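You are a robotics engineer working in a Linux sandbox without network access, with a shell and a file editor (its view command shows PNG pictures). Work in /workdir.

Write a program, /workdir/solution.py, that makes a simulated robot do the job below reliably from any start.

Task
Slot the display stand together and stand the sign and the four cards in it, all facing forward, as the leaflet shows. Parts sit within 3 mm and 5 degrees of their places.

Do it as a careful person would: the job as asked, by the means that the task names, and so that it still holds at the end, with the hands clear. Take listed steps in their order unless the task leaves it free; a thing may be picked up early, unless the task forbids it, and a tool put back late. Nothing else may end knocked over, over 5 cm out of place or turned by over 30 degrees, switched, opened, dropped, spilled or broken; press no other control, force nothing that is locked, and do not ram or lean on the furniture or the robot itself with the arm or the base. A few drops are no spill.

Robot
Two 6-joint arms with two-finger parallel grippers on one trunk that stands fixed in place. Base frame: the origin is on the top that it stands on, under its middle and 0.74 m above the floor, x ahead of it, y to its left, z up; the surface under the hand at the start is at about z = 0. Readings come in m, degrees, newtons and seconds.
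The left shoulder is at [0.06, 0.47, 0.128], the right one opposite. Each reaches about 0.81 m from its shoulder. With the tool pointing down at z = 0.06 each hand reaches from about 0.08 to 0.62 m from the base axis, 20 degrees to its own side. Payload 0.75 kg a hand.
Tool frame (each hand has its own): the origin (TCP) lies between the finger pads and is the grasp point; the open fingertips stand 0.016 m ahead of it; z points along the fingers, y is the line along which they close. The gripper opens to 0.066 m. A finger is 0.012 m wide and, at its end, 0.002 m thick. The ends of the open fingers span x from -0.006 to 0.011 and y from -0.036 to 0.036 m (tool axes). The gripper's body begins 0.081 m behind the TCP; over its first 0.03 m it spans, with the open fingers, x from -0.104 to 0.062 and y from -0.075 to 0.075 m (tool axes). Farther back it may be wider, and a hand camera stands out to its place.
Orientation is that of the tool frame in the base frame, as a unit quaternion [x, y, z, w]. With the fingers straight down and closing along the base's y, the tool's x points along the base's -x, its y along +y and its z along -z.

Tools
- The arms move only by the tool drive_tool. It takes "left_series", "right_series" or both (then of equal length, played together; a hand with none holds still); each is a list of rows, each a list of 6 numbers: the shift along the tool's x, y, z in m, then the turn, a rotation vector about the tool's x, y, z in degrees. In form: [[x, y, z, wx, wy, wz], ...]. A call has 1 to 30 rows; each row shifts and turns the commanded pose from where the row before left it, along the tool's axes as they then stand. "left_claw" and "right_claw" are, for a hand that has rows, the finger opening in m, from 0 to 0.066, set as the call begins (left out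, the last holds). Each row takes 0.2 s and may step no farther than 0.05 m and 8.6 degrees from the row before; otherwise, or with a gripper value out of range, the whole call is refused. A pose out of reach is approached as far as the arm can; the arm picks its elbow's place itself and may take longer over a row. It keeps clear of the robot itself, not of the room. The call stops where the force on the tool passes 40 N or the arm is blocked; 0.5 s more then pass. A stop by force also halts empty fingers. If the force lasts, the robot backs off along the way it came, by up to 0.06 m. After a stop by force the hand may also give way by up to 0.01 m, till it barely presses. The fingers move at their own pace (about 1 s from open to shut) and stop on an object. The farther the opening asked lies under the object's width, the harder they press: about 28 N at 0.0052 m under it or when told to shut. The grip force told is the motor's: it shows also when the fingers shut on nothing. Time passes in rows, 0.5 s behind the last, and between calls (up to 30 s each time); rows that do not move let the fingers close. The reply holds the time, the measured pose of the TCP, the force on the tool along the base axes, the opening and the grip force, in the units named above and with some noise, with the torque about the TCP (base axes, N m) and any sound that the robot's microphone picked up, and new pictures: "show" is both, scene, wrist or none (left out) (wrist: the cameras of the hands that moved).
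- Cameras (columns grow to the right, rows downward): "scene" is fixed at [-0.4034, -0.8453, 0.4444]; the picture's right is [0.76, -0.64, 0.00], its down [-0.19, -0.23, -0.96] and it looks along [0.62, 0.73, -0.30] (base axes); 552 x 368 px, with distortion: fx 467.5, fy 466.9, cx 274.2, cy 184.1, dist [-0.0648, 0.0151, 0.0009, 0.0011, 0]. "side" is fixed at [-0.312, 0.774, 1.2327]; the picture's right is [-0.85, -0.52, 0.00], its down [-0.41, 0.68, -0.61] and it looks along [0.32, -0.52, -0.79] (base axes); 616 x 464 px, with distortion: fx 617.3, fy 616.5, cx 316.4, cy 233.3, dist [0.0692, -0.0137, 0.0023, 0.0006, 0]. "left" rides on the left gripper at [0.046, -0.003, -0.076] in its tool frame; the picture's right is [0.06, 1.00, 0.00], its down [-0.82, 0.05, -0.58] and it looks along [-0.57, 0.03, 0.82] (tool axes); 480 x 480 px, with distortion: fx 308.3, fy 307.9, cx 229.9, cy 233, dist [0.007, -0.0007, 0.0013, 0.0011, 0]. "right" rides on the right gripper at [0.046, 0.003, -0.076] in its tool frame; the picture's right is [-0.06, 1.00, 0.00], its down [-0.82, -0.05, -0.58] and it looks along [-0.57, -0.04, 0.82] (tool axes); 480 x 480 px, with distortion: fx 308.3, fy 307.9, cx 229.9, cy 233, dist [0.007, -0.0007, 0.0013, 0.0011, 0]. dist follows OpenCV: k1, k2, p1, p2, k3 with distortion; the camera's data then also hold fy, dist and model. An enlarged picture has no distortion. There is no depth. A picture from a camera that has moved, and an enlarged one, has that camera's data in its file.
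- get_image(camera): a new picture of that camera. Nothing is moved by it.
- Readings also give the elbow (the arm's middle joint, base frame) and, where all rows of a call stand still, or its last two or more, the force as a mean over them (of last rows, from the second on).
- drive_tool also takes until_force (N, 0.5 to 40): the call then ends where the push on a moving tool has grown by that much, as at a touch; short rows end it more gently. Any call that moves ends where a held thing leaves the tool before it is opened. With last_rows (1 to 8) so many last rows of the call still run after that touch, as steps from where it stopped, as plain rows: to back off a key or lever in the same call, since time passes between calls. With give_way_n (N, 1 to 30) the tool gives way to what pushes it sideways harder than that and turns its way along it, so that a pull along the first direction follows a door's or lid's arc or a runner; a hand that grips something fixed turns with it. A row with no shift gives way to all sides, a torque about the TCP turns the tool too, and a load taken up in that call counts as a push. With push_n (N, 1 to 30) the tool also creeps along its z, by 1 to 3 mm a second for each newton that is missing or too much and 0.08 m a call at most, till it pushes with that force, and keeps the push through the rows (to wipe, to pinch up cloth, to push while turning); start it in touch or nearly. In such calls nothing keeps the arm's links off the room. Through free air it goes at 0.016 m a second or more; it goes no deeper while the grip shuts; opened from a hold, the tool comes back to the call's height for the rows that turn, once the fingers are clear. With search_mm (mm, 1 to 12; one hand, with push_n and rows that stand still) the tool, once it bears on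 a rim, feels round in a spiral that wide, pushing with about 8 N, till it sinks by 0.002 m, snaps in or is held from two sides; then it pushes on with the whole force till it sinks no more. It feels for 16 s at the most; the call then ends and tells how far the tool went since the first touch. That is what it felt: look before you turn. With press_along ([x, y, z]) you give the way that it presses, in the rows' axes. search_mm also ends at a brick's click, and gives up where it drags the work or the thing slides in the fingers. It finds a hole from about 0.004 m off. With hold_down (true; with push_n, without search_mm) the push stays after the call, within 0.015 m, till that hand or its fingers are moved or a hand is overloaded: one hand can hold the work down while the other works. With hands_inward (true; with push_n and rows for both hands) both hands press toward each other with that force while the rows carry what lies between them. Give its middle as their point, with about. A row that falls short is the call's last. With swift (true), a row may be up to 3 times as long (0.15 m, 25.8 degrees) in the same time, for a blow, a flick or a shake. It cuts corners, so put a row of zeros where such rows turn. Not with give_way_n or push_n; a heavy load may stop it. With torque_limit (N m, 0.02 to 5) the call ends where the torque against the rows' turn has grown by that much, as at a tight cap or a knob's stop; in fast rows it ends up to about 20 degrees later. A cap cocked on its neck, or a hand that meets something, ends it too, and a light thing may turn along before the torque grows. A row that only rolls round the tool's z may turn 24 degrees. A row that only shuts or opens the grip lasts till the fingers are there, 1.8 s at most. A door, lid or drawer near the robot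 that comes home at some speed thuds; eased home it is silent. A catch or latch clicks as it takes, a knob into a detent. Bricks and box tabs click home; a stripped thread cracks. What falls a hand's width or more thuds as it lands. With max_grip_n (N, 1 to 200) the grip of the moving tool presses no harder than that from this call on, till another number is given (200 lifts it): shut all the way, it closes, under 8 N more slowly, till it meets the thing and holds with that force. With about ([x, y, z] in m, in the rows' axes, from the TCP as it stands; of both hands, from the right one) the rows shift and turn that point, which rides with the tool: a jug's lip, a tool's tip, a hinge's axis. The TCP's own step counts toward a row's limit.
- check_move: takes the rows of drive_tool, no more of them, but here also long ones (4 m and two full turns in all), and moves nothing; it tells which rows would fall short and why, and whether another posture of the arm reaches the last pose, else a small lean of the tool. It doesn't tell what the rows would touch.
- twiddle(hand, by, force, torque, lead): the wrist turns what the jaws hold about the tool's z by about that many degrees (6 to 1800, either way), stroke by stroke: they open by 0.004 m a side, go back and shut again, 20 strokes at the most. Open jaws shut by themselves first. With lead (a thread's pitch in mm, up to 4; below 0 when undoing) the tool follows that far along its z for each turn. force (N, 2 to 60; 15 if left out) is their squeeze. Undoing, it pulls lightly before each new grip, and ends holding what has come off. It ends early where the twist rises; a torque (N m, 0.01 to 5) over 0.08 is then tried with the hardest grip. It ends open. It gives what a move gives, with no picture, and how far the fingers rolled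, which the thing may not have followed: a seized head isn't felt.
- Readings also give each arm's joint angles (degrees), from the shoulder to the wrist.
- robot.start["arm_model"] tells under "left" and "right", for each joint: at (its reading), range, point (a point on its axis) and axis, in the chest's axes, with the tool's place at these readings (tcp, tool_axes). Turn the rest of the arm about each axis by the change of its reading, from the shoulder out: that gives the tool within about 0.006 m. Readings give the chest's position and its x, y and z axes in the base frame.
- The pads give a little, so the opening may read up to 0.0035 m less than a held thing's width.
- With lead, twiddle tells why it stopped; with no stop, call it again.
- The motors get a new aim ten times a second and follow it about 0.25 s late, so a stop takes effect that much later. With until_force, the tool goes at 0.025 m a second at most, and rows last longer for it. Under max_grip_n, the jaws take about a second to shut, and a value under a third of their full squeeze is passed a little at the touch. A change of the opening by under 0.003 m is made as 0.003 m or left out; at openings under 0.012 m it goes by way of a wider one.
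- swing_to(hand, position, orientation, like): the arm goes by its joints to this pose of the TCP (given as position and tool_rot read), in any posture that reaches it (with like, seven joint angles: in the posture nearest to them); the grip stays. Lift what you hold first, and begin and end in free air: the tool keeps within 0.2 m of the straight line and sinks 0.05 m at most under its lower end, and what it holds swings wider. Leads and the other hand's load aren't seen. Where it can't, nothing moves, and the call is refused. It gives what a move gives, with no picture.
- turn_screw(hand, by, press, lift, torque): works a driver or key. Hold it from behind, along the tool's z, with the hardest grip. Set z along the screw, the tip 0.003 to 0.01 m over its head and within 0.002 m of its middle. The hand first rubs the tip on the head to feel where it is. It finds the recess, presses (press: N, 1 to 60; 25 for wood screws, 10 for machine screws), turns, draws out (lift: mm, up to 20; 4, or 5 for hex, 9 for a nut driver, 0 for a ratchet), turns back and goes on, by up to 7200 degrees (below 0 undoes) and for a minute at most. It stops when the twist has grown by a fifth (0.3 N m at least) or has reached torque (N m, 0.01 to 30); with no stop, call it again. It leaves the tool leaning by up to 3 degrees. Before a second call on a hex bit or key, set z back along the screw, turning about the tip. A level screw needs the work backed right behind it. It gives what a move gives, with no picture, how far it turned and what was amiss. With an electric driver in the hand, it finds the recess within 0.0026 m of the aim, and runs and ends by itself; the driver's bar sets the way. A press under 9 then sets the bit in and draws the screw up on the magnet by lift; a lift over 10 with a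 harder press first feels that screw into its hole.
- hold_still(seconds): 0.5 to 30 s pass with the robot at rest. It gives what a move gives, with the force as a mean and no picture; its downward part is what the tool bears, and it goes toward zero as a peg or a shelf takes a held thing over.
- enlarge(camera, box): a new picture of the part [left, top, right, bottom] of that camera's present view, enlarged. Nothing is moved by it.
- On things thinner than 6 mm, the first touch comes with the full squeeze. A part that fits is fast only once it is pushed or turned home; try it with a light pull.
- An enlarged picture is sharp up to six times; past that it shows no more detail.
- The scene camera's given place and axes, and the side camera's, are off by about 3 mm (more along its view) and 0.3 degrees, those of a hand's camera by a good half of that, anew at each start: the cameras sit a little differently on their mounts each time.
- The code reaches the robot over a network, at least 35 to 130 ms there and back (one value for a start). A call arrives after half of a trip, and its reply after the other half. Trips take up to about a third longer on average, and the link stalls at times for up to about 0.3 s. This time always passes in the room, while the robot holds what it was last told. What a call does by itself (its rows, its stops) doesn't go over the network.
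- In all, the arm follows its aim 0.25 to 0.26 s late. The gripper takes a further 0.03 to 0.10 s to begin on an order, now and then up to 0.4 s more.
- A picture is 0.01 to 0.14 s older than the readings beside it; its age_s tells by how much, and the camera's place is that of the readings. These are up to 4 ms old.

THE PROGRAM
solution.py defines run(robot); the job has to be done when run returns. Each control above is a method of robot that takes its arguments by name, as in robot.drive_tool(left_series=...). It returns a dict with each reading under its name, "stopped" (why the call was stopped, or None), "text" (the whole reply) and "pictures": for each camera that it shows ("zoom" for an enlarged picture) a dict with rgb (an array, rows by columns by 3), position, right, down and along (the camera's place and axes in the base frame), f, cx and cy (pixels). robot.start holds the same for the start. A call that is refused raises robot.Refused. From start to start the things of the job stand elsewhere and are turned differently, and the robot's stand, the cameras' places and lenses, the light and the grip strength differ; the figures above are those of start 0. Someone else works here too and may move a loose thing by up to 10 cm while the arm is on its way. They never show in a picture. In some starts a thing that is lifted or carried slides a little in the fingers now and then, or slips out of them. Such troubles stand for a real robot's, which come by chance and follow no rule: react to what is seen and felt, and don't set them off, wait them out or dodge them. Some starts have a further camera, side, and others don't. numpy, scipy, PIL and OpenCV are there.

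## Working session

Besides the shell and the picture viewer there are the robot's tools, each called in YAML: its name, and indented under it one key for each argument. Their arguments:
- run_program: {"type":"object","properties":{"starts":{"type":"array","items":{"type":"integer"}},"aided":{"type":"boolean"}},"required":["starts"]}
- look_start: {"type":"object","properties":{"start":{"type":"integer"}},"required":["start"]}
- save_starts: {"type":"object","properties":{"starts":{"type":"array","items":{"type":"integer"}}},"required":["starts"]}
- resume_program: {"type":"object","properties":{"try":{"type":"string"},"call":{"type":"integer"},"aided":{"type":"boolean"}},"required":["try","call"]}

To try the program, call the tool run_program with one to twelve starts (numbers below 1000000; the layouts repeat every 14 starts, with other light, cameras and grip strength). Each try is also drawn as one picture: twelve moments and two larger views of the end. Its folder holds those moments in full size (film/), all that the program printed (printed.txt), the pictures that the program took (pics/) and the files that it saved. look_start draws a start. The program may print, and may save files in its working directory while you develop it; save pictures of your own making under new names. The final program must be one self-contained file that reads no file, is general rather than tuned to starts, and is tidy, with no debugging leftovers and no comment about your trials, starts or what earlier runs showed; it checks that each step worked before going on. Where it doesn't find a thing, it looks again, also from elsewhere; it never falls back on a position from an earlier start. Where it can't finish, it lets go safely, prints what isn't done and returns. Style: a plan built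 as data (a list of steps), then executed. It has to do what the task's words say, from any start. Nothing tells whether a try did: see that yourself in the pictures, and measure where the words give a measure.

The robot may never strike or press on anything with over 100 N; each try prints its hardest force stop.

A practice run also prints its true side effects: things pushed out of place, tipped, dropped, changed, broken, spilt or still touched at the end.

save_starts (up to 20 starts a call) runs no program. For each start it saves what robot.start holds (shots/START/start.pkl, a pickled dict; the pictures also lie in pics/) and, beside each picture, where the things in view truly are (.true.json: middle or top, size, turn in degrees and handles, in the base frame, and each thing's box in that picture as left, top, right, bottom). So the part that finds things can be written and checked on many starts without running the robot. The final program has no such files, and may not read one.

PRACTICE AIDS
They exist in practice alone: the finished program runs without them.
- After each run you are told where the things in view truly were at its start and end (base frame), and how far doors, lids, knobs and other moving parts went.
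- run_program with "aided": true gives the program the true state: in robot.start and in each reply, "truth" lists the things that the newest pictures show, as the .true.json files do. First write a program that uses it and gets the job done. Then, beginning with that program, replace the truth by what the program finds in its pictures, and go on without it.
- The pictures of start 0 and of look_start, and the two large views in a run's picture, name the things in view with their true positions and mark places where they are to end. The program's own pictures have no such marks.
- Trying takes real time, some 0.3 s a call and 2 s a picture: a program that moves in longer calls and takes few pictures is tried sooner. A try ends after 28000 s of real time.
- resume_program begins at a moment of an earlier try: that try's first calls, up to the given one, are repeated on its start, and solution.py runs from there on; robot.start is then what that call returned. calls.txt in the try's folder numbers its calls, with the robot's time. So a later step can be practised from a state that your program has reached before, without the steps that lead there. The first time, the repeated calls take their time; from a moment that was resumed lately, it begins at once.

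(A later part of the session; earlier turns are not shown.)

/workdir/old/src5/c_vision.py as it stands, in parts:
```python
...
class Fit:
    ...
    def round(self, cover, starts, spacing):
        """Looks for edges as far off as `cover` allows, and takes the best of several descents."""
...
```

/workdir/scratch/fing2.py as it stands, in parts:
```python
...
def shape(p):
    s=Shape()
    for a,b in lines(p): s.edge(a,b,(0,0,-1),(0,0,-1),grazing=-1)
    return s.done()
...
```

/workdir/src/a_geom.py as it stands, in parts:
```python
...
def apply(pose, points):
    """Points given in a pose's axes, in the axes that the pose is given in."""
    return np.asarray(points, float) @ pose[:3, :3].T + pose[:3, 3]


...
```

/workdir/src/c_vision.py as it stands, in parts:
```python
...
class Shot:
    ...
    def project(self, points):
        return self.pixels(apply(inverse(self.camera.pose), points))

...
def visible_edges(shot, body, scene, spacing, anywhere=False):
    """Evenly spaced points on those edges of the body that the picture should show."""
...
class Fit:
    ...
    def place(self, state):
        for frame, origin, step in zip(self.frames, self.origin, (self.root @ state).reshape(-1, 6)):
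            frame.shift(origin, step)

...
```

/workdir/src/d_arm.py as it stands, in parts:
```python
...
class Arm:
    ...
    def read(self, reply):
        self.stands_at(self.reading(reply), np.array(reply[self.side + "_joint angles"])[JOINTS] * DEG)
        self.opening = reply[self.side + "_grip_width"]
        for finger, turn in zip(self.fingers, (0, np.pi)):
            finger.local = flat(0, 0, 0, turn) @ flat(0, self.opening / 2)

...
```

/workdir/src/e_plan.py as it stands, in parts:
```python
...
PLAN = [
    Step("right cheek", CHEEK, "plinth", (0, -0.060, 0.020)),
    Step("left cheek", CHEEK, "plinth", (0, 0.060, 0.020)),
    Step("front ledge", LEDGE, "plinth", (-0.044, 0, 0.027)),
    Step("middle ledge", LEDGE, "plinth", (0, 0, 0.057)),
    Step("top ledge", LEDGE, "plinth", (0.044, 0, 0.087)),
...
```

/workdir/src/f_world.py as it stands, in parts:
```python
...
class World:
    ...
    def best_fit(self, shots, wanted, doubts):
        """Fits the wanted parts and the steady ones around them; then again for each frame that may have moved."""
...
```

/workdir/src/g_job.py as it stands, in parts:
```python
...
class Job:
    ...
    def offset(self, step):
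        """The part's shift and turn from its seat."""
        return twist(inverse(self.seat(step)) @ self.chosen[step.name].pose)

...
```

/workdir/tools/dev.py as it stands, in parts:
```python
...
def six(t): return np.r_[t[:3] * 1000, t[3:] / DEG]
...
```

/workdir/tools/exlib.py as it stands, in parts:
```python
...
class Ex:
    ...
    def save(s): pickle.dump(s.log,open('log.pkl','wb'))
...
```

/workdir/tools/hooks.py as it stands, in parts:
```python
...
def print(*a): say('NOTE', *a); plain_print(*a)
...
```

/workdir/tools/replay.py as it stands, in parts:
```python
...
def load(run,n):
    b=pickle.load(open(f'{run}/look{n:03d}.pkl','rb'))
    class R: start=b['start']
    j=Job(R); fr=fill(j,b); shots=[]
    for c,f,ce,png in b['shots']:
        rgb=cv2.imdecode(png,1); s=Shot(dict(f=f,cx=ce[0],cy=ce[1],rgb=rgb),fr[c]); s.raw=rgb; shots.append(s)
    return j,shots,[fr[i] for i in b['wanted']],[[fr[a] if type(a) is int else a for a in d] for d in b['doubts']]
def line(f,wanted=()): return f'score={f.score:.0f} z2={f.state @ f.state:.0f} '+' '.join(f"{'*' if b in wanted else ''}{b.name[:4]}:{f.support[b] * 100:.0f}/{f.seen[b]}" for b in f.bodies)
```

```bash
cd /workdir && awk '/===== finish/{f=1} f' runs/037_start139/log.txt | sed -n 1,150p | cut -c1-220
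```

```text
[357] ===== finish
[359]   move right [84.9, -210.0, 200.0] err [0.3, 1.6, 2.9, -0.0, 0.3, -0.4]
[360]   grip 0.066 0.0655 0.1
[361] look64 OK 1.2s z2=7 plin:63/163 chee:57/54 chee:62/52 ledg:68/153 ledg:71/69 ledg:57/57 *sign:69/159 mv [-0.0, 0.1, -0.4, 0.1, 0.2, -0.2]
[361] look65 OK 0.9s z2=10 plin:62/165 chee:57/53 chee:63/52 ledg:69/154 ledg:72/71 ledg:57/60 *purp:62/93 mv [-0.3, -0.3, 0.8, 0.1, 0.7, -0.0]
[361] look66 OK 0.8s z2=8 plin:63/165 chee:59/51 chee:62/53 ledg:69/154 ledg:72/70 ledg:60/56 *yell:68/81 mv [-0.1, 0.2, 0.4, 0.1, 2.9, 0.3]
[361] look67 OK 0.9s z2=2 plin:63/165 chee:59/51 chee:61/54 ledg:70/154 ledg:73/70 ledg:61/57 *gree:61/96 mv [-0.0, -0.1, -0.1, -0.0, 0.1, -0.0]
[361] look68 OK 0.8s z2=3 plin:63/165 chee:60/52 chee:62/53 ledg:70/154 ledg:72/69 ledg:61/57 *pink:59/96 mv [-0.2, 0.2, 0.3, -0.0, -0.1, 0.0]
[361]   leans {'sign': -4.9, 'purple card': 0.8, 'yellow card': 5.5, 'green card': -0.3, 'pink card': -0.7}
[361] ===== straighten sign
[362]   grip 0.018 0.0182 0.0
[363]   move right [229.0, 3.8, 255.3] err [-0.2, 1.4, -0.5, -0.1, -0.1, -0.0]
[365] look69 OK 0.4s z2=8 plin:44/16 chee:66/37 ledg:61/36 ledg:51/50 *ledg:70/93 *sign:74/194 mv [1.0, 0.3, -0.1, 0.2, 0.1, 0.4]
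[365]   offset [0.6, 0.6, -0.5, 0.3, -4.8, 0.2]
[370]   move right [229.2, 3.4, 243.3] err [-0.6, 1.3, 0.6, -0.3, 0.0, -0.1]
[371]   move right [229.3, 3.4, 223.3] err [-0.8, 0.7, -2.4, 0.1, -0.2, -0.4]
[372]   move right [242.8, 5.0, 223.3] err [-0.1, 0.3, -0.3, -0.2, 0.0, 0.4]
[374] look70 OK 0.3s z2=4 plin:49/14 chee:63/31 ledg:49/30 ledg:57/49 *ledg:79/84 *sign:74/181 mv [0.5, 0.7, -0.5, 0.3, -2.1, 0.3]
[374]   offset [0.4, 0.8, -0.4, 0.3, -2.2, 0.3]
[375]   grip 0.0142 0.0143 0.0
[377] look71 OK 0.4s z2=4 plin:46/14 chee:66/36 ledg:42/29 ledg:64/49 *ledg:81/101 *sign:71/182 mv [0.3, 0.8, -0.4, 0.3, -0.7, 0.2]
[377]   offset [0.3, 0.7, -0.4, 0.3, -0.8, 0.2]
[378]   grip 0.011162780657639405 0.0112 0.1
[380] look72 OK 0.3s z2=3 plin:57/14 chee:63/37 ledg:45/28 ledg:61/48 *ledg:74/91 *sign:69/193 mv [0.5, 0.5, -0.4, 0.3, 1.2, 0.2]
[380]   offset [0.5, 0.5, -0.4, 0.3, 1.1, 0.2]
[381]   grip 0.018 0.0182 0.0
[382]   move right [243.6, 4.8, 259.9] err [0.5, -0.8, -0.8, 0.0, 0.1, 0.3]
[384]   move right [85.3, -210.4, 200.0] err [0.2, 0.8, 3.0, 0.0, 0.1, -0.0]
[385]   grip 0.066 0.0655 0.1
[386] look73 OK 1.5s z2=6 plin:63/166 chee:59/51 chee:57/52 ledg:71/154 ledg:72/70 ledg:64/59 *sign:72/157 mv [-0.3, 0.1, -0.4, 0.2, -0.3, -0.3]
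[386] look74 OK 0.8s z2=8 plin:62/167 chee:59/52 chee:57/52 ledg:71/156 ledg:74/70 ledg:64/58 *purp:60/91 mv [-0.2, -0.6, 0.6, 0.2, 0.1, -0.0]
[386] look75 OK 0.9s z2=6 plin:62/167 chee:59/52 chee:57/52 ledg:71/156 ledg:74/70 ledg:65/58 *yell:67/81 mv [-0.2, 0.2, 0.5, 0.0, -0.0, 0.2]
[386] look76 OK 1.0s z2=2 plin:62/167 chee:59/52 chee:57/52 ledg:72/157 ledg:74/69 ledg:66/57 *gree:63/95 mv [-0.2, -0.0, -0.0, -0.0, -0.0, -0.1]
[386] look77 OK 0.7s z2=3 plin:62/167 chee:58/51 chee:57/51 ledg:72/157 ledg:74/69 ledg:66/57 *pink:58/96 mv [-0.2, 0.2, 0.3, -0.0, 0.1, 0.0]
[386]   leans {'sign': 0.8, 'purple card': 0.9, 'yellow card': 5.5, 'green card': -0.4, 'pink card': -0.7}
[386] ===== straighten yellow card
[387]   grip 0.018 0.0179 0.1
[388]   move right [209.1, -40.3, 208.5] err [-1.4, -1.0, -0.7, 0.2, -0.3, -0.1]
[390] look78 OK 0.3s z2=3 plin:26/10 chee:57/15 *ledg:64/66 ledg:62/62 ledg:67/61 *yell:77/107 mv [0.2, 0.7, -0.2, 0.3, 0.1, -0.0]
[390]   offset [-0.2, 0.5, 0.4, 0.3, 5.6, 0.3]
[391]   move right [209.4, -40.2, 196.5] err [-0.3, -0.7, 0.2, 0.0, -0.0, 0.1]
[392]   move right [209.5, -40.2, 176.5] err [0.7, 0.3, 0.3, 0.0, 0.2, 0.2]
[393]   move right [195.5, -41.8, 176.4] err [-0.1, -1.1, -1.4, 0.2, 0.1, -0.0]
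[395] look79 OK 0.2s z2=5 chee:70/29 chee:71/6 ledg:64/66 *ledg:69/77 ledg:82/56 *yell:77/116 mv [-0.3, 0.5, 0.0, -0.2, 2.7, 0.2]
[395]   offset [-0.1, 0.1, -0.2, -0.2, 2.7, 0.2]
[396]   grip 0.0139 0.0139 0.1
[398] look80 OK 0.2s z2=2 chee:68/34 ledg:60/67 *ledg:74/72 ledg:77/58 *yell:84/124 mv [-0.3, 0.4, -0.2, 0.0, 0.3, 0.2]
[398]   offset [-0.2, 0.3, -0.3, 0.0, 0.3, 0.2]
[399]   grip 0.018 0.0179 0.0
[400]   move right [195.2, -43.7, 213.0] err [0.8, 1.0, -1.0, -0.2, 0.0, 0.1]
[402]   move right [85.2, -210.5, 200.0] err [1.3, -0.5, 2.5, 0.2, 0.7, -0.2]
[403]   grip 0.066 0.0659 0.0
[404] look81 OK 1.2s z2=5 plin:64/164 chee:54/51 chee:55/50 ledg:72/157 ledg:71/68 ledg:64/57 *sign:72/159 mv [-0.0, -0.5, -0.6, 0.1, 0.0, 0.0]
[404] look82 OK 0.7s z2=3 plin:64/165 chee:54/51 chee:55/50 ledg:73/157 ledg:73/67 ledg:64/57 *purp:62/90 mv [-0.0, -0.1, -0.1, 0.0, 0.9, 0.3]
[404] look83 OK 0.7s z2=5 plin:64/164 chee:54/51 chee:55/50 ledg:73/156 ledg:73/66 ledg:65/57 *yell:61/87 mv [-0.1, 0.3, 0.5, -0.0, 0.1, 0.1]
[404] look84 OK 0.7s z2=2 plin:64/165 chee:54/51 chee:55/50 ledg:73/155 ledg:74/66 ledg:65/57 *gree:61/94 mv [0.2, -0.4, -0.1, 0.0, 0.0, 0.0]
[404] look85 OK 0.6s z2=2 plin:64/166 chee:55/54 chee:55/50 ledg:73/155 ledg:74/67 ledg:65/57 *pink:57/96 mv [-0.1, 0.1, 0.3, 0.0, 0.1, 0.1]
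[404]   leans {'sign': 0.8, 'purple card': 1.8, 'yellow card': 0.5, 'green card': -0.5, 'pink card': -0.8}
[404] ===== straighten purple card
[405]   grip 0.018 0.0179 0.0
[406]   move right [193.2, 40.0, 208.3] err [0.1, 0.7, -0.7, 0.4, -0.1, -0.2]
[408] look86 OK 0.3s z2=20 plin:53/19 chee:63/72 ledg:61/51 ledg:76/95 *ledg:74/100 *purp:78/144 mv [-0.3, 0.1, 0.1, 0.0, -1.4, -0.4]
[408]   offset [-0.2, -0.3, -0.2, 0.1, 0.4, -0.1]
[410]   move right [190.8, 39.7, 196.3] err [-0.4, 0.8, -0.5, -0.1, -0.0, -0.0]
[411]   move right [190.9, 39.7, 176.3] err [-0.8, -0.7, -2.9, -0.2, 0.0, -0.2]
[412]   move right [200.2, 40.8, 176.3] err [-3.4, -0.8, -0.3, 0.3, -0.7, 0.1]
[413]   move right [185.6, 39.1, 176.3] err [1.5, 0.1, 0.6, -0.1, -0.2, 0.2]
[415] look87 OK 0.2s z2=3 plin:53/17 chee:66/62 ledg:61/58 ledg:69/94 *ledg:75/99 *purp:81/135 mv [-0.3, -0.4, -0.3, 0.0, 2.1, 0.2]
[415]   offset [-0.4, -0.4, -0.2, -0.0, 2.1, 0.2]
[416]   grip 0.0137 0.0137 0.0
[418] look88 OK 0.2s z2=3 plin:57/20 chee:68/67 ledg:62/58 ledg:73/94 *ledg:75/101 *purp:80/137 mv [-0.5, 0.0, -0.1, 0.0, 0.3, 0.3]
[418]   offset [-0.4, -0.1, -0.2, 0.0, 0.2, 0.3]
[419]   grip 0.018 0.0177 0.0
[420]   move right [184.1, 36.8, 212.7] err [0.5, -0.1, -0.4, 0.1, -0.0, 0.2]
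[422]   move right [84.9, -211.3, 200.0] err [-0.2, 1.0, 3.1, 0.1, 0.5, -0.2]
[423]   grip 0.066 0.0659 0.1
[424] look89 OK 0.9s z2=3 plin:66/165 chee:57/52 chee:56/50 ledg:73/157 ledg:72/67 ledg:62/58 *sign:62/160 mv [0.2, -0.1, -0.6, 0.1, 0.1, -0.1]
[424] look90 OK 0.5s z2=7 plin:65/165 chee:57/52 chee:57/51 ledg:74/158 ledg:72/69 ledg:63/59 *purp:66/92 mv [-0.3, -0.4, 0.7, 0.0, 0.3, 0.0]
[424] look91 OK 0.5s z2=7 plin:65/165 chee:59/50 chee:56/51 ledg:74/157 ledg:72/69 ledg:68/57 *yell:66/79 mv [0.0, 0.1, 0.4, -0.0, 5.0, 0.2]
[424] look92 OK 0.5s z2=1 plin:65/164 chee:59/50 chee:57/51 ledg:74/157 ledg:72/69 ledg:66/58 *gree:63/94 mv [0.1, -0.3, -0.1, 0.0, -0.0, 0.0]
[424] look93 OK 0.5s z2=2 plin:65/164 chee:59/50 chee:57/51 ledg:74/156 ledg:72/70 ledg:66/58 *pink:58/95 mv [-0.1, 0.2, 0.3, 0.0, 0.0, 0.1]
[424]   leans {'sign': 0.8, 'purple card': 0.5, 'yellow card': 5.4, 'green card': -0.5, 'pink card': -0.8}
[424] ===== straighten yellow card
[425]   grip 0.018 0.0179 0.0
[426]   move right [209.1, -41.0, 208.4] err [0.8, 0.1, 0.2, -0.2, 0.2, 0.2]
[428] look94 OK 0.2s z2=3 chee:73/13 *ledg:68/69 ledg:67/61 ledg:72/61 *yell:79/108 mv [0.1, 0.6, -0.3, 0.3, 0.2, -0.1]
[428]   offset [-0.2, 0.3, 0.2, 0.2, 5.6, 0.2]
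[429]   move right [209.5, -40.9, 196.4] err [0.4, 0.2, -0.1, -0.1, 0.4, -0.4]
[430]   move right [209.6, -41.0, 176.4] err [-0.3, 0.2, 0.1, -0.1, -0.1, -0.0]
[431]   move right [195.5, -42.6, 176.4] err [-0.2, 0.2, -2.0, -0.1, -0.6, -0.2]
[433] look95 OK 0.2s z2=3 chee:71/33 chee:81/6 ledg:62/67 *ledg:69/76 ledg:82/55 *yell:81/115 mv [-0.3, 0.6, -0.2, 0.1, 2.1, 0.1]
[433]   offset [-0.1, 0.3, -0.3, 0.1, 2.1, 0.0]
[434]   grip 0.0139 0.0139 0.1
[436] look96 OK 0.2s z2=1 chee:69/37 ledg:60/69 *ledg:74/77 ledg:82/58 *yell:83/123 mv [-0.3, 0.4, -0.3, -0.0, 0.1, 0.1]
[436]   offset [-0.2, 0.3, -0.3, -0.0, 0.1, 0.1]
[437]   grip 0.018 0.0179 0.0
[438]   move right [193.9, -43.2, 214.1] err [2.3, -1.4, -0.9, 0.2, 0.4, 0.6]
[440]   move right [85.2, -211.4, 200.0] err [0.1, 2.2, 1.7, -0.2, 0.2, -0.2]
[441]   grip 0.066 0.0655 0.0
[442] look97 OK 0.9s z2=3 plin:65/167 chee:57/51 chee:58/50 ledg:75/158 ledg:72/69 ledg:63/58 *sign:72/159 mv [-0.2, -0.4, -0.6, 0.1, 0.1, -0.0]
[442] look98 OK 0.5s z2=3 plin:65/168 chee:56/51 chee:58/51 ledg:75/158 ledg:72/72 ledg:63/58 *purp:62/91 mv [-0.1, 0.1, -0.1, 0.1, 1.1, 0.3]
[442] look99 OK 0.5s z2=5 plin:65/168 chee:56/51 chee:58/51 ledg:75/158 ledg:72/71 ledg:64/61 *yell:61/86 mv [-0.1, 0.3, 0.6, -0.0, 0.0, 0.1]
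[442] look100 OK 0.5s z2=1 plin:65/168 chee:56/51 chee:58/51 ledg:75/158 ledg:73/71 ledg:64/61 *gree:65/93 mv [0.1, -0.3, -0.1, 0.0, 0.0, -0.0]
[442] look101 OK 0.5s z2=2 plin:65/168 chee:56/53 chee:58/51 ledg:75/158 ledg:73/71 ledg:64/60 *pink:56/96 mv [-0.1, 0.2, 0.3, 0.0, -0.0, 0.1]
[442]   leans {'sign': 0.9, 'purple card': 1.7, 'yellow card': 0.2, 'green card': -0.6, 'pink card': -0.9}
[442] ===== straighten purple card
[443]   grip 0.018 0.0181 0.1
[444]   move right [193.0, 39.4, 208.2] err [-0.1, 0.5, -1.4, 0.3, 0.3, 0.3]
[446] look102 OK 0.2s z2=20 plin:50/17 chee:62/67 ledg:64/51 ledg:74/96 *ledg:72/101 *purp:77/151 mv [-0.3, -0.1, 0.1, -0.0, -1.3, -0.2]
[446]   offset [-0.2, -0.4, -0.2, 0.0, 0.4, 0.1]
[448]   move right [190.6, 39.3, 196.2] err [-0.3, 0.4, -0.6, 0.1, -0.1, 0.3]
[449]   move right [190.6, 39.3, 176.2] err [-0.1, -1.5, -1.2, -0.2, -0.2, 0.1]
[450]   move right [200.1, 40.4, 176.3] err [0.4, 0.2, -1.0, -0.1, 0.1, 0.2]
[451]   move right [185.4, 38.6, 176.2] err [0.1, -1.0, -0.0, -0.1, 0.0, -0.1]
[453] look103 OK 0.2s z2=4 plin:58/16 chee:69/59 ledg:62/58 *ledg:69/95 ledg:76/98 *purp:81/137 mv [-0.5, -0.2, 0.5, 0.1, 2.9, 0.1]
[453]   offset [-0.4, -0.3, 0.3, 0.1, 2.8, 0.1]
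[454]   grip 0.0142 0.0143 0.0
[456] look104 OK 0.2s z2=2 plin:49/20 chee:71/71 ledg:63/59 *ledg:69/104 ledg:74/100 *purp:78/144 mv [-0.3, -0.4, -0.3, 0.0, 0.3, 0.2]
[456]   offset [-0.4, -0.3, -0.2, -0.0, 0.3, 0.2]
[457]   grip 0.018 0.0182 0.1
[458]   move right [186.1, 38.0, 212.0] err [-0.0, 0.3, 0.3, 0.3, -0.1, -0.3]
[460]   move right [84.9, -211.6, 200.0] err [1.4, 0.2, 3.2, 0.0, 0.5, -0.2]
[461]   grip 0.066 0.0657 0.1
[462] look105 OK 0.8s z2=3 plin:65/166 chee:58/51 chee:59/53 ledg:74/157 ledg:73/71 ledg:62/60 *sign:63/161 mv [0.2, 0.0, -0.5, 0.1, 0.1, 0.0]
[462] look106 OK 0.5s z2=3 plin:64/168 chee:57/52 chee:58/53 ledg:74/158 ledg:73/71 ledg:63/58 *purp:62/91 mv [-0.0, 0.1, -0.1, 0.1, 1.4, 0.3]
[462] look107 OK 0.5s z2=4 plin:64/168 chee:57/53 chee:60/53 ledg:75/156 ledg:74/70 ledg:64/60 *yell:61/88 mv [-0.1, 0.3, 0.5, -0.0, 0.2, 0.1]
[462] look108 OK 0.5s z2=3 plin:65/167 chee:57/53 chee:60/53 ledg:75/156 ledg:74/70 ledg:64/61 *gree:59/96 mv [0.3, -0.5, -0.1, 0.0, 0.0, 0.1]
[462] look109 OK 0.5s z2=2 plin:64/168 chee:57/53 chee:60/52 ledg:75/155 ledg:74/71 ledg:65/61 *pink:58/95 mv [-0.2, 0.2, 0.3, 0.0, 0.1, 0.1]
[462]   leans {'sign': 1.0, 'purple card': 1.7, 'yellow card': 0.3, 'green card': -0.6, 'pink card': -0.9}
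[462] ===== straighten purple card
[463]   grip 0.018 0.0182 0.0
[464]   move right [192.9, 39.5, 208.2] err [0.8, 0.4, 0.7, -0.0, 0.4, 0.1]
[466] look110 OK 0.3s z2=19 plin:43/18 chee:64/72 ledg:60/52 ledg:72/99 *ledg:73/103 *purp:78/150 mv [-0.4, -0.1, 0.1, -0.0, -1.3, -0.2]
[466]   offset [-0.4, -0.3, -0.2, 0.1, 0.5, 0.1]
[469]   move right [190.8, 39.3, 196.2] err [0.4, 0.3, -1.2, 0.2, -0.1, -0.1]
[470]   move right [190.8, 39.3, 176.2] err [-0.2, 0.0, -1.3, -0.1, -0.2, 0.1]
[471]   move right [200.1, 40.4, 176.2] err [-0.8, -0.1, -1.4, -0.1, -0.3, 0.2]
[472]   move right [185.5, 38.7, 176.2] err [-0.6, -0.7, -0.3, 0.2, -0.0, -0.1]
[474] look111 OK 0.2s z2=5 plin:53/15 chee:69/59 ledg:64/57 *ledg:70/93 ledg:76/102 *purp:80/136 mv [-0.6, -0.2, -0.2, 0.0, 2.8, 0.1]
[474]   offset [-0.5, -0.3, -0.3, 0.1, 2.7, 0.1]
[475]   grip 0.0144 0.0144 0.1
[477] look112 OK 0.2s z2=2 plin:50/19 chee:71/69 ledg:62/58 ledg:71/94 *ledg:76/99 *purp:81/145 mv [-0.4, -0.3, -0.2, 0.0, 0.4, 0.2]
[477]   offset [-0.5, -0.2, -0.2, 0.0, 0.4, 0.2]
[478]   grip 0.012967953827796657 0.0144 0.1
[480] look113 OK 0.2s z2=1 plin:52/20 chee:71/69 ledg:63/59 ledg:70/94 *ledg:77/99 *purp:81/145 mv [-0.5, -0.1, -0.1, 0.1, 0.4, 0.2]
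[480]   offset [-0.5, -0.2, -0.1, 0.0, 0.4, 0.2]
[481]   grip 0.013043345540336274 0.0144 0.0
[483] look114 OK 0.2s z2=2 plin:53/20 chee:70/66 ledg:62/59 ledg:73/95 *ledg:76/98 *purp:81/137 mv [-0.5, -0.2, -0.2, -0.0, 0.4, 0.2]
[483]   offset [-0.5, -0.1, -0.2, -0.0, 0.4, 0.2]
[484]   grip 0.018 0.0184 0.1
```

```bash
cd /workdir && cat scratch/one.py; cat tools/replay.py; cat src/c_vision.py
```

```text
exec(open('/workdir/tools/replay.py').read())
for n in sys.argv[2:]:
    j,shots,wanted,doubts=load(sys.argv[1],int(n)); f=j.world.best_fit(shots,wanted,doubts); print(n,line(f,wanted))
import glob,pickle,sys,json,time,re
for _f in sorted(glob.glob('/workdir/src/*.py')): exec(open(_f).read())
from PIL import Image
np.set_printoptions(precision=2, suppress=True, linewidth=220, floatmode='fixed', sign=' ')
_d=open('/workdir/tools/dev.py').read(); exec(_d[_d.index('def six('):_d.index('def wrap(')]); exec(_d[_d.index('def frames_of('):_d.index('def dump_state(')]); exec(_d[_d.index('def fill('):_d.index('def restore(')])
def sheet(ims,cols,out,sc=1):
    h=max(i.shape[0] for i in ims); w=max(i.shape[1] for i in ims); rows=(len(ims)+cols-1)//cols
    W=np.zeros((h*rows,w*cols,3),np.uint8)
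    for k,i in enumerate(ims): W[(k//cols)*h:(k//cols)*h+i.shape[0],(k%cols)*w:(k%cols)*w+i.shape[1]]=i
    if sc!=1: W=cv2.resize(W,None,fx=sc,fy=sc,interpolation=cv2.INTER_AREA if sc<1 else cv2.INTER_CUBIC)
    Image.fromarray(W).save(out)
def load(run,n):
    b=pickle.load(open(f'{run}/look{n:03d}.pkl','rb'))
    class R: start=b['start']
    j=Job(R); fr=fill(j,b); shots=[]
    for c,f,ce,png in b['shots']:
        rgb=cv2.imdecode(png,1); s=Shot(dict(f=f,cx=ce[0],cy=ce[1],rgb=rgb),fr[c]); s.raw=rgb; shots.append(s)
    return j,shots,[fr[i] for i in b['wanted']],[[fr[a] if type(a) is int else a for a in d] for d in b['doubts']]
def line(f,wanted=()): return f'score={f.score:.0f} z2={f.state @ f.state:.0f} '+' '.join(f"{'*' if b in wanted else ''}{b.name[:4]}:{f.support[b] * 100:.0f}/{f.seen[b]}" for b in f.bodies)


# ---------------------------------------------------------------- fitting shapes to pictures

EDGE_CONTRAST = 0.025
CHANCE_MATCH = 0.4


class Shot:
    """One picture without distortion, and the frame of the camera that took it."""

    def __init__(self, picture, camera):
        self.camera, self.f = camera, picture["f"]
        self.centre = np.array([picture["cx"], picture["cy"]])
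        self.size = np.array(picture["rgb"].shape[1::-1])
        self.smooth = cv2.GaussianBlur(picture["rgb"].astype(np.float32), (0, 0), 0.8)

    def pixels(self, points):
        """Where points, given in the camera's frame, lie in the picture."""
        return points[..., :2] / np.maximum(points[..., 2:], 1e-3) * self.f + self.centre

    def project(self, points):
        return self.pixels(apply(inverse(self.camera.pose), points))

    def inside(self, pixels, border=0):
        return np.all((pixels >= border) & (pixels <= self.size - 1 - border), axis=-1)

    def colours(self, pixels):
        grid = np.float32(pixels).reshape(len(pixels), -1, 2)
        found = cv2.remap(self.smooth, grid, None, cv2.INTER_LINEAR, borderMode=cv2.BORDER_REPLICATE)
        return found.reshape(*pixels.shape[:-1], 3)

    def without(self, bodies):
        """The same shot with these bodies blurred away."""
        mask = np.zeros(self.smooth.shape[:2], np.float32)
        for body in bodies:
            points = apply(inverse(self.camera.pose) @ body.pose, body.shape.points)
            if np.any(points[:, 2] > 0.02):
                cv2.fillConvexPoly(mask, cv2.convexHull(np.int32(self.pixels(points[points[:, 2] > 0.02]))), 1)
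        mask = cv2.GaussianBlur(cv2.dilate(mask, np.ones((11, 11), np.uint8)), (0, 0), 2)[:, :, None]
        other = copy.copy(self)
        other.smooth = self.smooth * (1 - mask) + cv2.GaussianBlur(self.smooth, (0, 0), 15) * mask
        return other


def hidden(eye, points, bodies):
    """Which of the points one of the bodies hides from the eye."""
    covered = np.zeros(len(points), bool)
    for body in bodies:
        back = inverse(body.pose)
        start = apply(back, eye)
        enter, leave = crossings(body.shape.boxes, start, apply(back, points) - start)
        covered |= np.any((0 < enter) & (enter < np.minimum(leave, 1)), axis=0)
    return covered


def visible_edges(shot, body, scene, spacing, anywhere=False):
    """Evenly spaced points on those edges of the body that the picture should show."""
    shape = body.shape
    to_camera = inverse(shot.camera.pose) @ body.pose
    points = apply(to_camera, shape.points)
    runs = shape.runs @ to_camera[:3, :3].T
    pixels = shot.pixels(points)
    depth = np.maximum(points[:, 2:], 1e-3)
    flow = (runs[:, :2] - points[:, :2] * runs[:, 2:] / depth) * shot.f / depth
    scale = np.linalg.norm(flow, axis=1) + 1e-9
    sight = inverse(to_camera)[:3, 3] - shape.points
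    sight /= np.linalg.norm(sight, axis=1)[:, None]
    facing = np.stack([np.sum(sight * shape.face, 1), np.sum(sight * shape.other, 1)])
    shown = np.where(shape.hollow, facing.min(axis=0), facing.max(axis=0)) > shape.grazing
    shown &= (points[:, 2] > 0.02) & shot.inside(pixels, -60 if anywhere else 4) & (shape.room * scale > 2.0)
    index = np.flatnonzero(shown)
    if len(index):
        bins = np.cumsum(shape.pitch[index] * scale[index]) // spacing * 1000 + shape.number[index]
        first = np.flatnonzero(np.r_[True, np.diff(bins) != 0])
        index = index[(first + np.r_[first[1:], len(index)] - 1) // 2]
        index = index[~hidden(shot.camera.pose[:3, 3], apply(body.pose, shape.points[index]), scene)]
    along = flow[index] / scale[index, None]
    return dict(index=index, points=points[index], pixels=pixels[index], along=along,
                normal=along[:, ::-1] * [1, -1],
                half=np.minimum(shape.room[index] * scale[index] - 1, spacing / 2))


def edge_candidates(shot, edges, reach, keep=4):
    """Offsets (pixels) and strengths (0 to 1) of the clearest edges across each model point."""
    radius = int(np.ceil(reach.max())) + 3
    across = np.arange(-radius, radius + 1.0)
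    line = edges["pixels"][:, None] + across[None, :, None] * edges["normal"][:, None]
    side = np.linspace(-1, 1, 7)[None, :, None] * (edges["half"][:, None] * edges["along"])[:, None]
    profile = shot.colours(line[:, :, None] + side[:, None]).mean(axis=2)
    slope = (profile[:, 3:-1] - profile[:, 1:-3]) * 0.3 + (profile[:, 4:] - profile[:, :-4]) * 0.1
    contrast = np.linalg.norm(slope, axis=2) / (profile[:, 2:-2].mean(axis=2) + 60)
    before, here, after = contrast[:, :-2], contrast[:, 1:-1], contrast[:, 2:]
    offsets = across[3:-3] + 0.5 * (before - after) / np.minimum(before - 2 * here + after, -1e-9)
    peak = (here > before) & (here >= after) & (np.abs(offsets) <= reach[:, None]) & shot.inside(line[:, 3:-3], 2)
    here = np.where(peak, here, 0)
    nearby = cv2.dilate(np.float32(here), np.ones((1, 9), np.uint8))
    strength = here ** 2 / (here ** 2 + EDGE_CONTRAST ** 2) * np.minimum(1, 3 * here / (nearby + 1e-9))
    best = np.argsort(-strength, axis=1)[:, :keep]
    strength = np.take_along_axis(strength, best, 1)
    return np.where(strength > 0, np.take_along_axis(offsets, best, 1), 1e4), strength


class Fit:
    """Moves cameras and bodies, as far as the belief allows, till the bodies' edges lie on those in the pictures.

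    The unknowns are scaled so that the belief about them is a standard normal one.
    """

    def __init__(self, belief, shots, bodies, scene):
        self.belief, self.shots, self.bodies, self.scene = belief, shots, bodies, scene
        movers = [*bodies, *(shot.camera for shot in shots)]
        self.frames = [frame for frame in belief.frames if any(mover.rides_on(frame) for mover in movers)]
        self.root = belief.root(self.frames)
        self.origin = [frame.state() for frame in self.frames]
        self.state, self.cover = np.zeros(len(self.root)), np.eye(len(self.root))
        self.support, self.seen, self.score = dict.fromkeys(bodies, 0.0), dict.fromkeys(bodies, 0), -np.inf

    def place(self, state):
        for frame, origin, step in zip(self.frames, self.origin, (self.root @ state).reshape(-1, 6)):
            frame.shift(origin, step)

    def slopes(self, camera, body, points, pull):
        """How far points of the body (in the camera's axes) move along `pull` for a unit step of each unknown."""
        columns = np.zeros((len(points), len(self.frames), 6))
        for i, frame in enumerate(self.frames):
            sign = body.rides_on(frame) - camera.rides_on(frame)
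            if sign:
                back = inverse(frame.pose) @ camera.pose
                local_pull = sign * pull @ back[:3, :3].T
                columns[:, i] = np.c_[local_pull, np.cross(apply(back, points), local_pull)] @ frame.gain
        return columns.reshape(len(points), -1) @ self.root

    def leverage(self, camera, frame):
        """The step of a frame, as the camera sees it, for a unit step of each unknown."""
        view = inverse(camera.pose) @ frame.pose
        axes = np.eye(3)
        points = apply(view, np.r_[0 * axes, axes[[1, 2, 0]]])
        rows = self.slopes(camera, frame, points, np.r_[axes, axes[[2, 0, 1]]] @ view[:3, :3].T)
        return np.r_[rows[:3], rows[3:] - rows[[2, 0, 1]]]

    def start_from(self, camera, frame, view):
        """Begins at the likeliest state in which the camera sees the frame about so."""
        for _ in range(3):
            self.place(self.state)
            lever = self.leverage(camera, frame)
            gain = lever.T @ np.linalg.inv(lever @ lever.T + np.diag(spread(0.3, 0.3, 0.3, 0.1, 0.1, 0.1) ** 2))
            self.state = gain @ (twist(inverse(frame.pose) @ camera.pose @ view) + lever @ self.state)
        gain = lever.T @ np.linalg.inv(lever @ lever.T + np.diag(spread(2.5, 2.5, 4, 1.5, 1.5, 1.5) ** 2))
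        self.cover = self.cover - gain @ lever
        return self

    def measure(self, cover, spacing):
        """For each model point in view: its slopes, the edges across it, its noise, its weight and its body."""
        found = []
        for shot in self.shots:
            for number, body in enumerate(self.bodies):
                edges = visible_edges(shot, body, self.scene, spacing)
                if len(edges["index"]) == 0:
                    continue
                points, normal = edges["points"], edges["normal"]
                pull = np.c_[normal, -np.sum(normal * points[:, :2], 1) / points[:, 2]] * shot.f / points[:, 2:]
                slopes = self.slopes(shot.camera, body, points, pull)
                noise = np.hypot(0.6, 0.12 * MM * shot.f / points[:, 2])
                doubt = np.sqrt(np.sum(slopes @ cover * slopes, 1))
                offsets, strength = edge_candidates(shot, edges, np.clip(2.5 * doubt + 3 * noise, 4, 60))
                line = body.shape.number[edges["index"]]
                share = np.bincount(line)[line] ** -0.4
                found.append((slopes, offsets, strength, noise, share, np.full(len(line), number)))
        return [np.concatenate(column) for column in zip(*found)]

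    def descend(self, cover, starts, spacing):
        """Looks for edges as far off as `cover` allows, and takes the best of several descents."""
        self.place(self.state)
        found = self.measure(cover, spacing)
        if not found:
            return
        slopes, offsets, strength, noise, share, owner = found
        unit = np.eye(len(self.state))
        steps = np.random.default_rng(0).standard_normal((starts, len(unit))) @ np.linalg.cholesky(cover).T
        steps[0] = 0
        doubt = np.sqrt(np.sum(slopes @ cover * slopes, 1))
        for slack in (0.5, 0.4, 0.3, 0.22, 0.16, 0.11, 0.07, 0.04, 0.02, 0, 0, 0):
            width = np.hypot(noise, slack * doubt)
            miss = offsets - (steps @ slopes.T)[:, :, None]
            liking = strength * np.exp(-0.25 * (miss / width[:, None]) ** 2)
            total = liking.sum(axis=2) + 1e-12
            miss = np.sum(liking * miss, axis=2) / total
            weight = total / (total + 0.3) * share / width ** 2
            normal = np.array([(slopes.T * row) @ slopes + unit for row in weight])
            gradient = (weight * miss) @ slopes - (self.state + steps)
            steps = steps + np.linalg.solve(normal, gradient[:, :, None])[:, :, 0]
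        match = liking.max(axis=2)
        scores = 2 * (match - CHANCE_MATCH) @ share - 0.5 * np.sum((self.state + steps) ** 2, axis=1)
        best = int(np.argmax(scores))
        self.state, self.cover, self.score = self.state + steps[best], np.linalg.inv(normal[best]), scores[best]
        for number, body in enumerate(self.bodies):
            mine = owner == number
            self.seen[body] = int(mine.sum())
            self.support[body] = float(match[best, mine].mean()) if mine.any() else 0.0

    def run(self, starts):
        """Fits in three ever finer rounds. The frames are left as they were."""
        first = self.cover
        self.descend(first, starts, 16)
        self.descend(9 * self.cover + 0.05 * first, max(1, starts // 3), 14)
        self.descend(4 * self.cover + 0.001 * first, 1, 12)
        self.place(self.state)
        self.poses = {body: body.pose for body in self.bodies}
        self.place(0 * self.state)
        return self


@lru_cache(maxsize=2)
def edge_maps(shot, tolerance):
    """For eight directions, how near each pixel is to an edge that runs that way."""
    image = cv2.GaussianBlur(shot.smooth, (0, 0), 0.8)
    dx, dy = (cv2.Sobel(image, -1, *order, scale=1 / 8) for order in ((1, 0), (0, 1)))
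    xx, yy, xy = np.sum(dx * dx, 2), np.sum(dy * dy, 2), np.sum(dx * dy, 2)
    contrast = (xx + yy) / (image.mean(axis=2) + 60) ** 2
    strength = contrast / (contrast + (1.3 * EDGE_CONTRAST) ** 2)
    angle = 0.5 * np.arctan2(2 * xy, xx - yy)
    disc = cv2.getStructuringElement(cv2.MORPH_ELLIPSE, (int(tolerance) | 1,) * 2)
    maps = []
    for k in range(8):
        layer = cv2.blur(np.float32(strength * np.cos(angle - k * np.pi / 8) ** 16), (3, 3))
        maps.append(cv2.GaussianBlur(cv2.dilate(layer, disc), (0, 0), tolerance / 3))
    maps = np.array(maps)
    return maps - 0.7 * maps.mean(axis=0)


def guesses(shot, bodies, frame, root, scene, keep):
    """The likeliest poses of the frame before the camera, from a random search that `root` spreads."""
    points, bins, weights = [], [], []
    for body in bodies:
        edges = visible_edges(shot, body, scene, 14, anywhere=True)
        line = body.shape.number[edges["index"]]
        points.append(apply(inverse(frame.pose) @ body.pose, body.shape.points[edges["index"]]))
        bins.append(np.arctan2(edges["normal"][:, 1], edges["normal"][:, 0]))
        weights.append(np.bincount(line)[line] ** -0.3 if len(line) else np.zeros(0))
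    points, bins, weights = np.concatenate(points), np.concatenate(bins), np.concatenate(weights)
    if len(points) < 10:
        return []
    random = np.random.default_rng(1)
    chosen = random.permutation(len(points))[:160]
    points, bins, weights = points[chosen], bins[chosen], weights[chosen]
    to_camera = inverse(shot.camera.pose) @ frame.pose

    def view(states):
        steps = states @ root.T
        turns = np.float32(to_camera[:3, :3] @ Rotation.from_rotvec(steps[:, 3:]).as_matrix())
        shifts = np.float32(apply(to_camera, steps[:, :3]))
        return shot.pixels(np.float32(points) @ turns.transpose(0, 2, 1) + shifts[:, None])

    def rate(states, maps):
        scores = []
        for part in np.array_split(states, len(states) // 4000 + 1):
            pixels = view(part)
            roll = part @ root[3:].T @ to_camera[2, :3]
            layer = np.rint((bins + roll[:, None]) * 8 / np.pi).astype(int) % 8
            u, v = np.moveaxis(np.clip(pixels + 0.5, 0, shot.size - 1).astype(int), 2, 0)
            found = np.where(shot.inside(pixels), maps[layer, v, u], 0.1)
            scores.append(found @ weights / weights.sum() - 0.002 * np.sum(part ** 2, 1))
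        return np.concatenate(scores)

    def distinct(states, scores, number, gap):
        order = np.argsort(-scores)[:40 * number]
        pixels, kept = view(states[order]), []
        for i in range(len(order)):
            if not kept or np.linalg.norm(pixels[kept] - pixels[i], axis=2).mean(axis=1).min() > gap:
                kept.append(i)
                if len(kept) == number:
                    break
        return states[order[kept]]

    coarse, fine = edge_maps(shot, 13), edge_maps(shot, 5)
    states = random.standard_normal((20000, 6)) * 1.2
    states[0] = 0
    states = distinct(states, rate(states, coarse), 40, 8)
    motion = (view(0.01 * np.eye(6)) - view(np.zeros((1, 6)))).reshape(6, -1) / 0.01
    effect, directions = np.linalg.eigh(motion @ motion.T / len(points))
    for maps, step in ((coarse, 6), (coarse, 4), (fine, 3), (fine, 2), (fine, 1.5)):
        stride = directions * np.minimum(step / np.sqrt(np.abs(effect) + 1e-9), 0.5)
        nearby = states[:, None] + random.standard_normal((len(states), 50, 6)) @ stride.T
        nearby[:, 0] = states
        scores = rate(nearby.reshape(-1, 6), maps).reshape(len(states), -1)
        states, scores = nearby[np.arange(len(states)), scores.argmax(axis=1)], scores.max(axis=1)
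    return [moved(to_camera, root @ state) for state in distinct(states, scores, keep, 5)]


def search(belief, shots, bodies, scene, frame, guide, keep=8):
    """Fits that begin at several guesses at where the frame lies in one shot, the guide."""
    camera = guide.camera
    fit = Fit(belief, shots, bodies, scene)
    lever = fit.leverage(camera, frame)
    root = np.linalg.cholesky(lever @ lever.T + 1e-12 * np.eye(6))
    views = guesses(guide, [body for body in bodies if body.rides_on(frame)], frame, root, scene, keep)
    return [Fit(belief, shots, bodies, scene).start_from(camera, frame, view).run(8) for view in views]
```

View /workdir/runs/037_start139/look098.jpg

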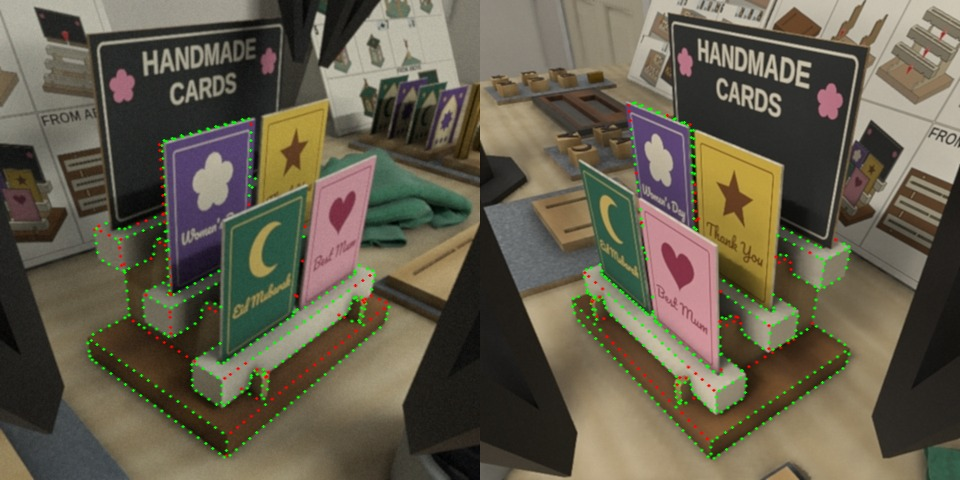

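```bash
cd /workdir && cat tools/dev.py | sed -n 1,80p; cat scratch/zz.py
```

```text
# ---- development hooks (not part of the final program)
import pickle, time, traceback, copy
from PIL import Image
np.set_printoptions(precision=2, suppress=True, linewidth=220, floatmode='fixed', sign=' ')
LOG = []; DEV = dict(calls=0, looks=0, job=None)
def say(*a): LOG.append(f"[{DEV['calls']}] " + ' '.join(str(x) for x in a))
def six(t): return np.r_[t[:3] * 1000, t[3:] / DEG]
def overlay(shot, bodies, scene):
    im = np.clip(shot.raw, 0, 255).astype(np.uint8).copy()
    for b in bodies:
        e = visible_edges(shot, b, scene, 9)
        if not len(e['index']): continue
        o, s = edge_candidates(shot, e, np.full(len(e['index']), 4.))
        noise = np.hypot(0.6, 0.12e-3 * shot.f / e["points"][:, 2])
        m = (s * np.exp(-0.25 * (o / noise[:, None]) ** 2)).max(1)
        for u, mm in zip(e['pixels'], m):
            cv2.circle(im, tuple(np.int32(np.round(u * 16))), 14, (0, 255, 0) if mm > 0.4 else (255, 0, 0), -1, cv2.LINE_AA, 4)
    return im[::-1, ::-1]
def wrap(cls, name, after=None, before=None):
    old = getattr(cls, name)
    def new(self, *a, **k):
        if before: before(self, *a, **k)
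        r = old(self, *a, **k)
        if after: after(self, r, *a, **k)
        return r
    setattr(cls, name, new)
wrap(Shot, '__init__', lambda s, r, p, c: setattr(s, 'raw', p['rgb']))
def frames_of(j): return list(dict.fromkeys([*j.belief.frames, *j.world.scene]))
def dump_state(j, shots=(), wanted=(), doubts=()):
    frames = frames_of(j); ix = lambda f: None if f is None else frames.index(f)
    return dict(start=DEV['start'], chosen={k: ix(f) for k, f in j.chosen.items()}, done=[s.name for s in j.done], calls=DEV['calls'], looks=DEV['looks'], home=j.home and (ix(j.home[0]), j.home[1]),
                arms={s: {k: copy.deepcopy(v) for k, v in a.__dict__.items() if isinstance(v, (np.ndarray, float, int, type(None))) and k != 'robot'} for s, a in j.arms.items()},
                frames=[(f.name, ix(f.parent), f.local.copy(), getattr(f, 'angles', None), getattr(f, 'errors', None)) for f in frames],
                cover=j.belief.cover.copy(), found=[ix(f) for f in j.world.found], wanted=[ix(f) for f in wanted],
                doubts=[[ix(x) if isinstance(x, Frame) else x for x in d] for d in doubts],
                shots=[(ix(s.camera), s.f, s.centre, cv2.imencode('.png', s.raw)[1]) for s in shots])
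def before_fit(w, shots, wanted, doubts):
    DEV['t'] = time.process_time(); DEV['prior'] = [inverse(shots[0].camera.pose) @ x.pose for x in wanted]
    DEV['blob'] = dump_state(DEV['job'], shots, wanted, doubts); DEV['belief'] = w.belief
def after_fit(w, f, shots, wanted, doubts):
    DEV['looks'] += 1; n = DEV['looks']; f.place(f.state)
    DEV['line'] = (f'{time.process_time() - DEV["t"]:.1f}s z2={f.state @ f.state:.0f}' + (' WIDE ' if f.belief is not w.belief else ' ')
        + ' '.join(f"{'*' if b in wanted else ''}{b.name[:4]}:{f.support[b] * 100:.0f}/{f.seen[b]}" for b in f.bodies)
        + (f" mv {six(twist(inverse(DEV['prior'][0]) @ inverse(shots[0].camera.pose) @ wanted[0].pose)).round(1).tolist()}" if wanted else ''))
    Image.fromarray(np.concatenate([overlay(s, f.bodies, w.scene) for s in shots], 1)).save(f'look{n:03d}.jpg', quality=92)
    f.place(0 * f.state); pickle.dump(DEV['blob'], open(f'look{n:03d}.pkl', 'wb'))
wrap(World, 'best_fit', after_fit, before_fit)
wrap(World, 'look', lambda w, ok, *a, **k: say(f"look{DEV['looks']}", 'OK' if ok else 'FAIL', DEV['line']))
wrap(Job, '__init__', lambda j, r, robot: DEV.update(job=j))
def snap(j, *a):
    pickle.dump(dump_state(j), open(f"snap{DEV['calls']:04d}.pkl", 'wb'))
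def fill(j, b):
    for a in j.arms.values(): a.expect_drift()
    fr = frames_of(j)
    for f, (name, p, local, ang, err) in zip(fr, b['frames']):
        f.name = name; f.parent = None if p is None else fr[p]; f.local = local
        if ang is not None: f.angles = ang; f.shift(err)
    j.belief.cover = b['cover']; j.world.found = {fr[i] for i in b['found']}; j.chosen = {k: fr[i] for k, i in b['chosen'].items()}
    j.done = [s for s in PLAN if s.name in b['done']]
    if b.get('home'): j.home = (None if b['home'][0] is None else fr[b['home'][0]], b['home'][1])
    for s, d in b['arms'].items(): j.arms[s].__dict__.update(d)
    return fr
def restore(robot, path):
    b = pickle.load(open(path, 'rb')); robot.start = DEV['start'] = b['start']; DEV.update(calls=b['calls'], looks=b['looks'])
    j = Job(robot); fill(j, b)
    return j
MOVES = []
def before_follow(a, path, *x, **k): DEV['f'] = (a.joints.angles.copy(), a.aim.copy(), a.bias.copy())
def after_follow(a, r, path, *x, **k): MOVES.append((DEV['calls'], a.side, *DEV['f'], np.array(path), a.aim.copy(), a.joints.angles.copy(), k.get('learn', True), DEV['last'][a.side + '_ft_force']))
wrap(Arm, 'follow', after_follow, before_follow)
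class Spy:
    def __init__(s, robot): s._r = robot; s.start = robot.start; s.Refused = robot.Refused
    def __getattr__(s, name):
        def call(**k):
            r = getattr(s._r, name)(**k); DEV['calls'] += 1; DEV['last'] = r
            if 'out of reach' in r.get('text', ''): say('NOTE short', [l[-150:] for l in r['text'].split('\n') if 'out of reach' in l])
            if r.get('stopped'): say('STOPPED', r['stopped'])
            if 'sound' in r.get('text', '') or 'heard' in r.get('text', ''): say('SOUND', [l for l in r['text'].split('\n') if 'sound' in l or 'heard' in l])
import sys
exec(open('/workdir/tools/replay.py').read())
def draw(s,bodies,scene,box,k):
    x0,y0,w,h=box
    raw=s.raw[::-1,::-1]; H,W=raw.shape[:2]
    im=cv2.resize(raw[y0:y0+h,x0:x0+w],None,fx=k,fy=k,interpolation=cv2.INTER_CUBIC).copy()
    for b in bodies:
        e=visible_edges(s,b,scene,12)
        for u in e['pixels']:
            u=np.array([W-1,H-1])-u
            cv2.circle(im,tuple(np.int32(np.round(((u-(x0,y0))+.5)*k))),2,(255,0,0) if 'card' in b.name or 'sign' in b.name else (0,170,0),-1)
    return im
rows=[]
for a in sys.argv[1:]:
    run,n=a.split(':')
    j,shots,wanted,doubts=load('/workdir/runs/'+run,int(n))
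    f=j.world.best_fit(shots,wanted,doubts); print(n,line(f,wanted)); f.place(f.state)
    rows.append(np.concatenate([draw(shots[0],f.bodies,j.world.scene,(50,320,300,150),3),draw(shots[1],f.bodies,j.world.scene,(190,300,120,150),3)],1))
Image.fromarray(np.concatenate(rows,0)).save('/workdir/scratch/m.jpg',quality=92)
```

```bash
cd /workdir && cat > scratch/zp.py <<'EOF'
import sys
exec(open('/workdir/tools/replay.py').read())
def draw(s,body,scene,k=4,size=130):
    H,W=s.raw.shape[:2]
    c=np.array([W-1,H-1])-s.project(apply(body.pose,np.array([[0,0,0.075]])))[0]
    x0,y0=np.clip(np.int32(c-size/2),0,W-size)
    raw=s.raw[::-1,::-1]
    im=cv2.resize(raw[y0:y0+size,x0:x0+size],None,fx=k,fy=k,interpolation=cv2.INTER_CUBIC).copy()
    e=visible_edges(s,body,scene,12)
    for u in e['pixels']:
        u=np.array([W-1,H-1])-u
        cv2.circle(im,tuple(np.int32(np.round(((u-(x0,y0))+.5)*k))),2,(255,0,0),-1)
    return im
rows=[]
for a in sys.argv[1:]:
    run,n=a.split(':')
    j,shots,wanted,doubts=load('/workdir/runs/'+run,int(n))
    f=j.world.best_fit(shots,wanted,doubts); f.place(f.state)
    st=[s for s in PLAN if j.chosen.get(s.name) is wanted[0]][0]
    print(n,line(f,wanted), six(j.offset(st)))
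    rows.append(np.concatenate([draw(s,wanted[0],j.world.scene) for s in shots],1))
Image.fromarray(np.concatenate(rows,0)).save('/workdir/scratch/m.jpg',quality=92)
EOF
python3 scratch/zp.py 037_start139:90 037_start139:98
```

```text
90 score=183 z2=7 plin:65/165 chee:57/52 chee:57/51 ledg:74/158 ledg:72/69 ledg:63/59 *purp:66/92 [-0.23 -0.41  0.62  0.05  0.53  0.03]
98 score=184 z2=3 plin:65/168 chee:56/51 chee:58/51 ledg:75/158 ledg:72/72 ledg:63/58 *purp:62/91 [-0.03  0.06 -0.12  0.06  1.69  0.28]
```

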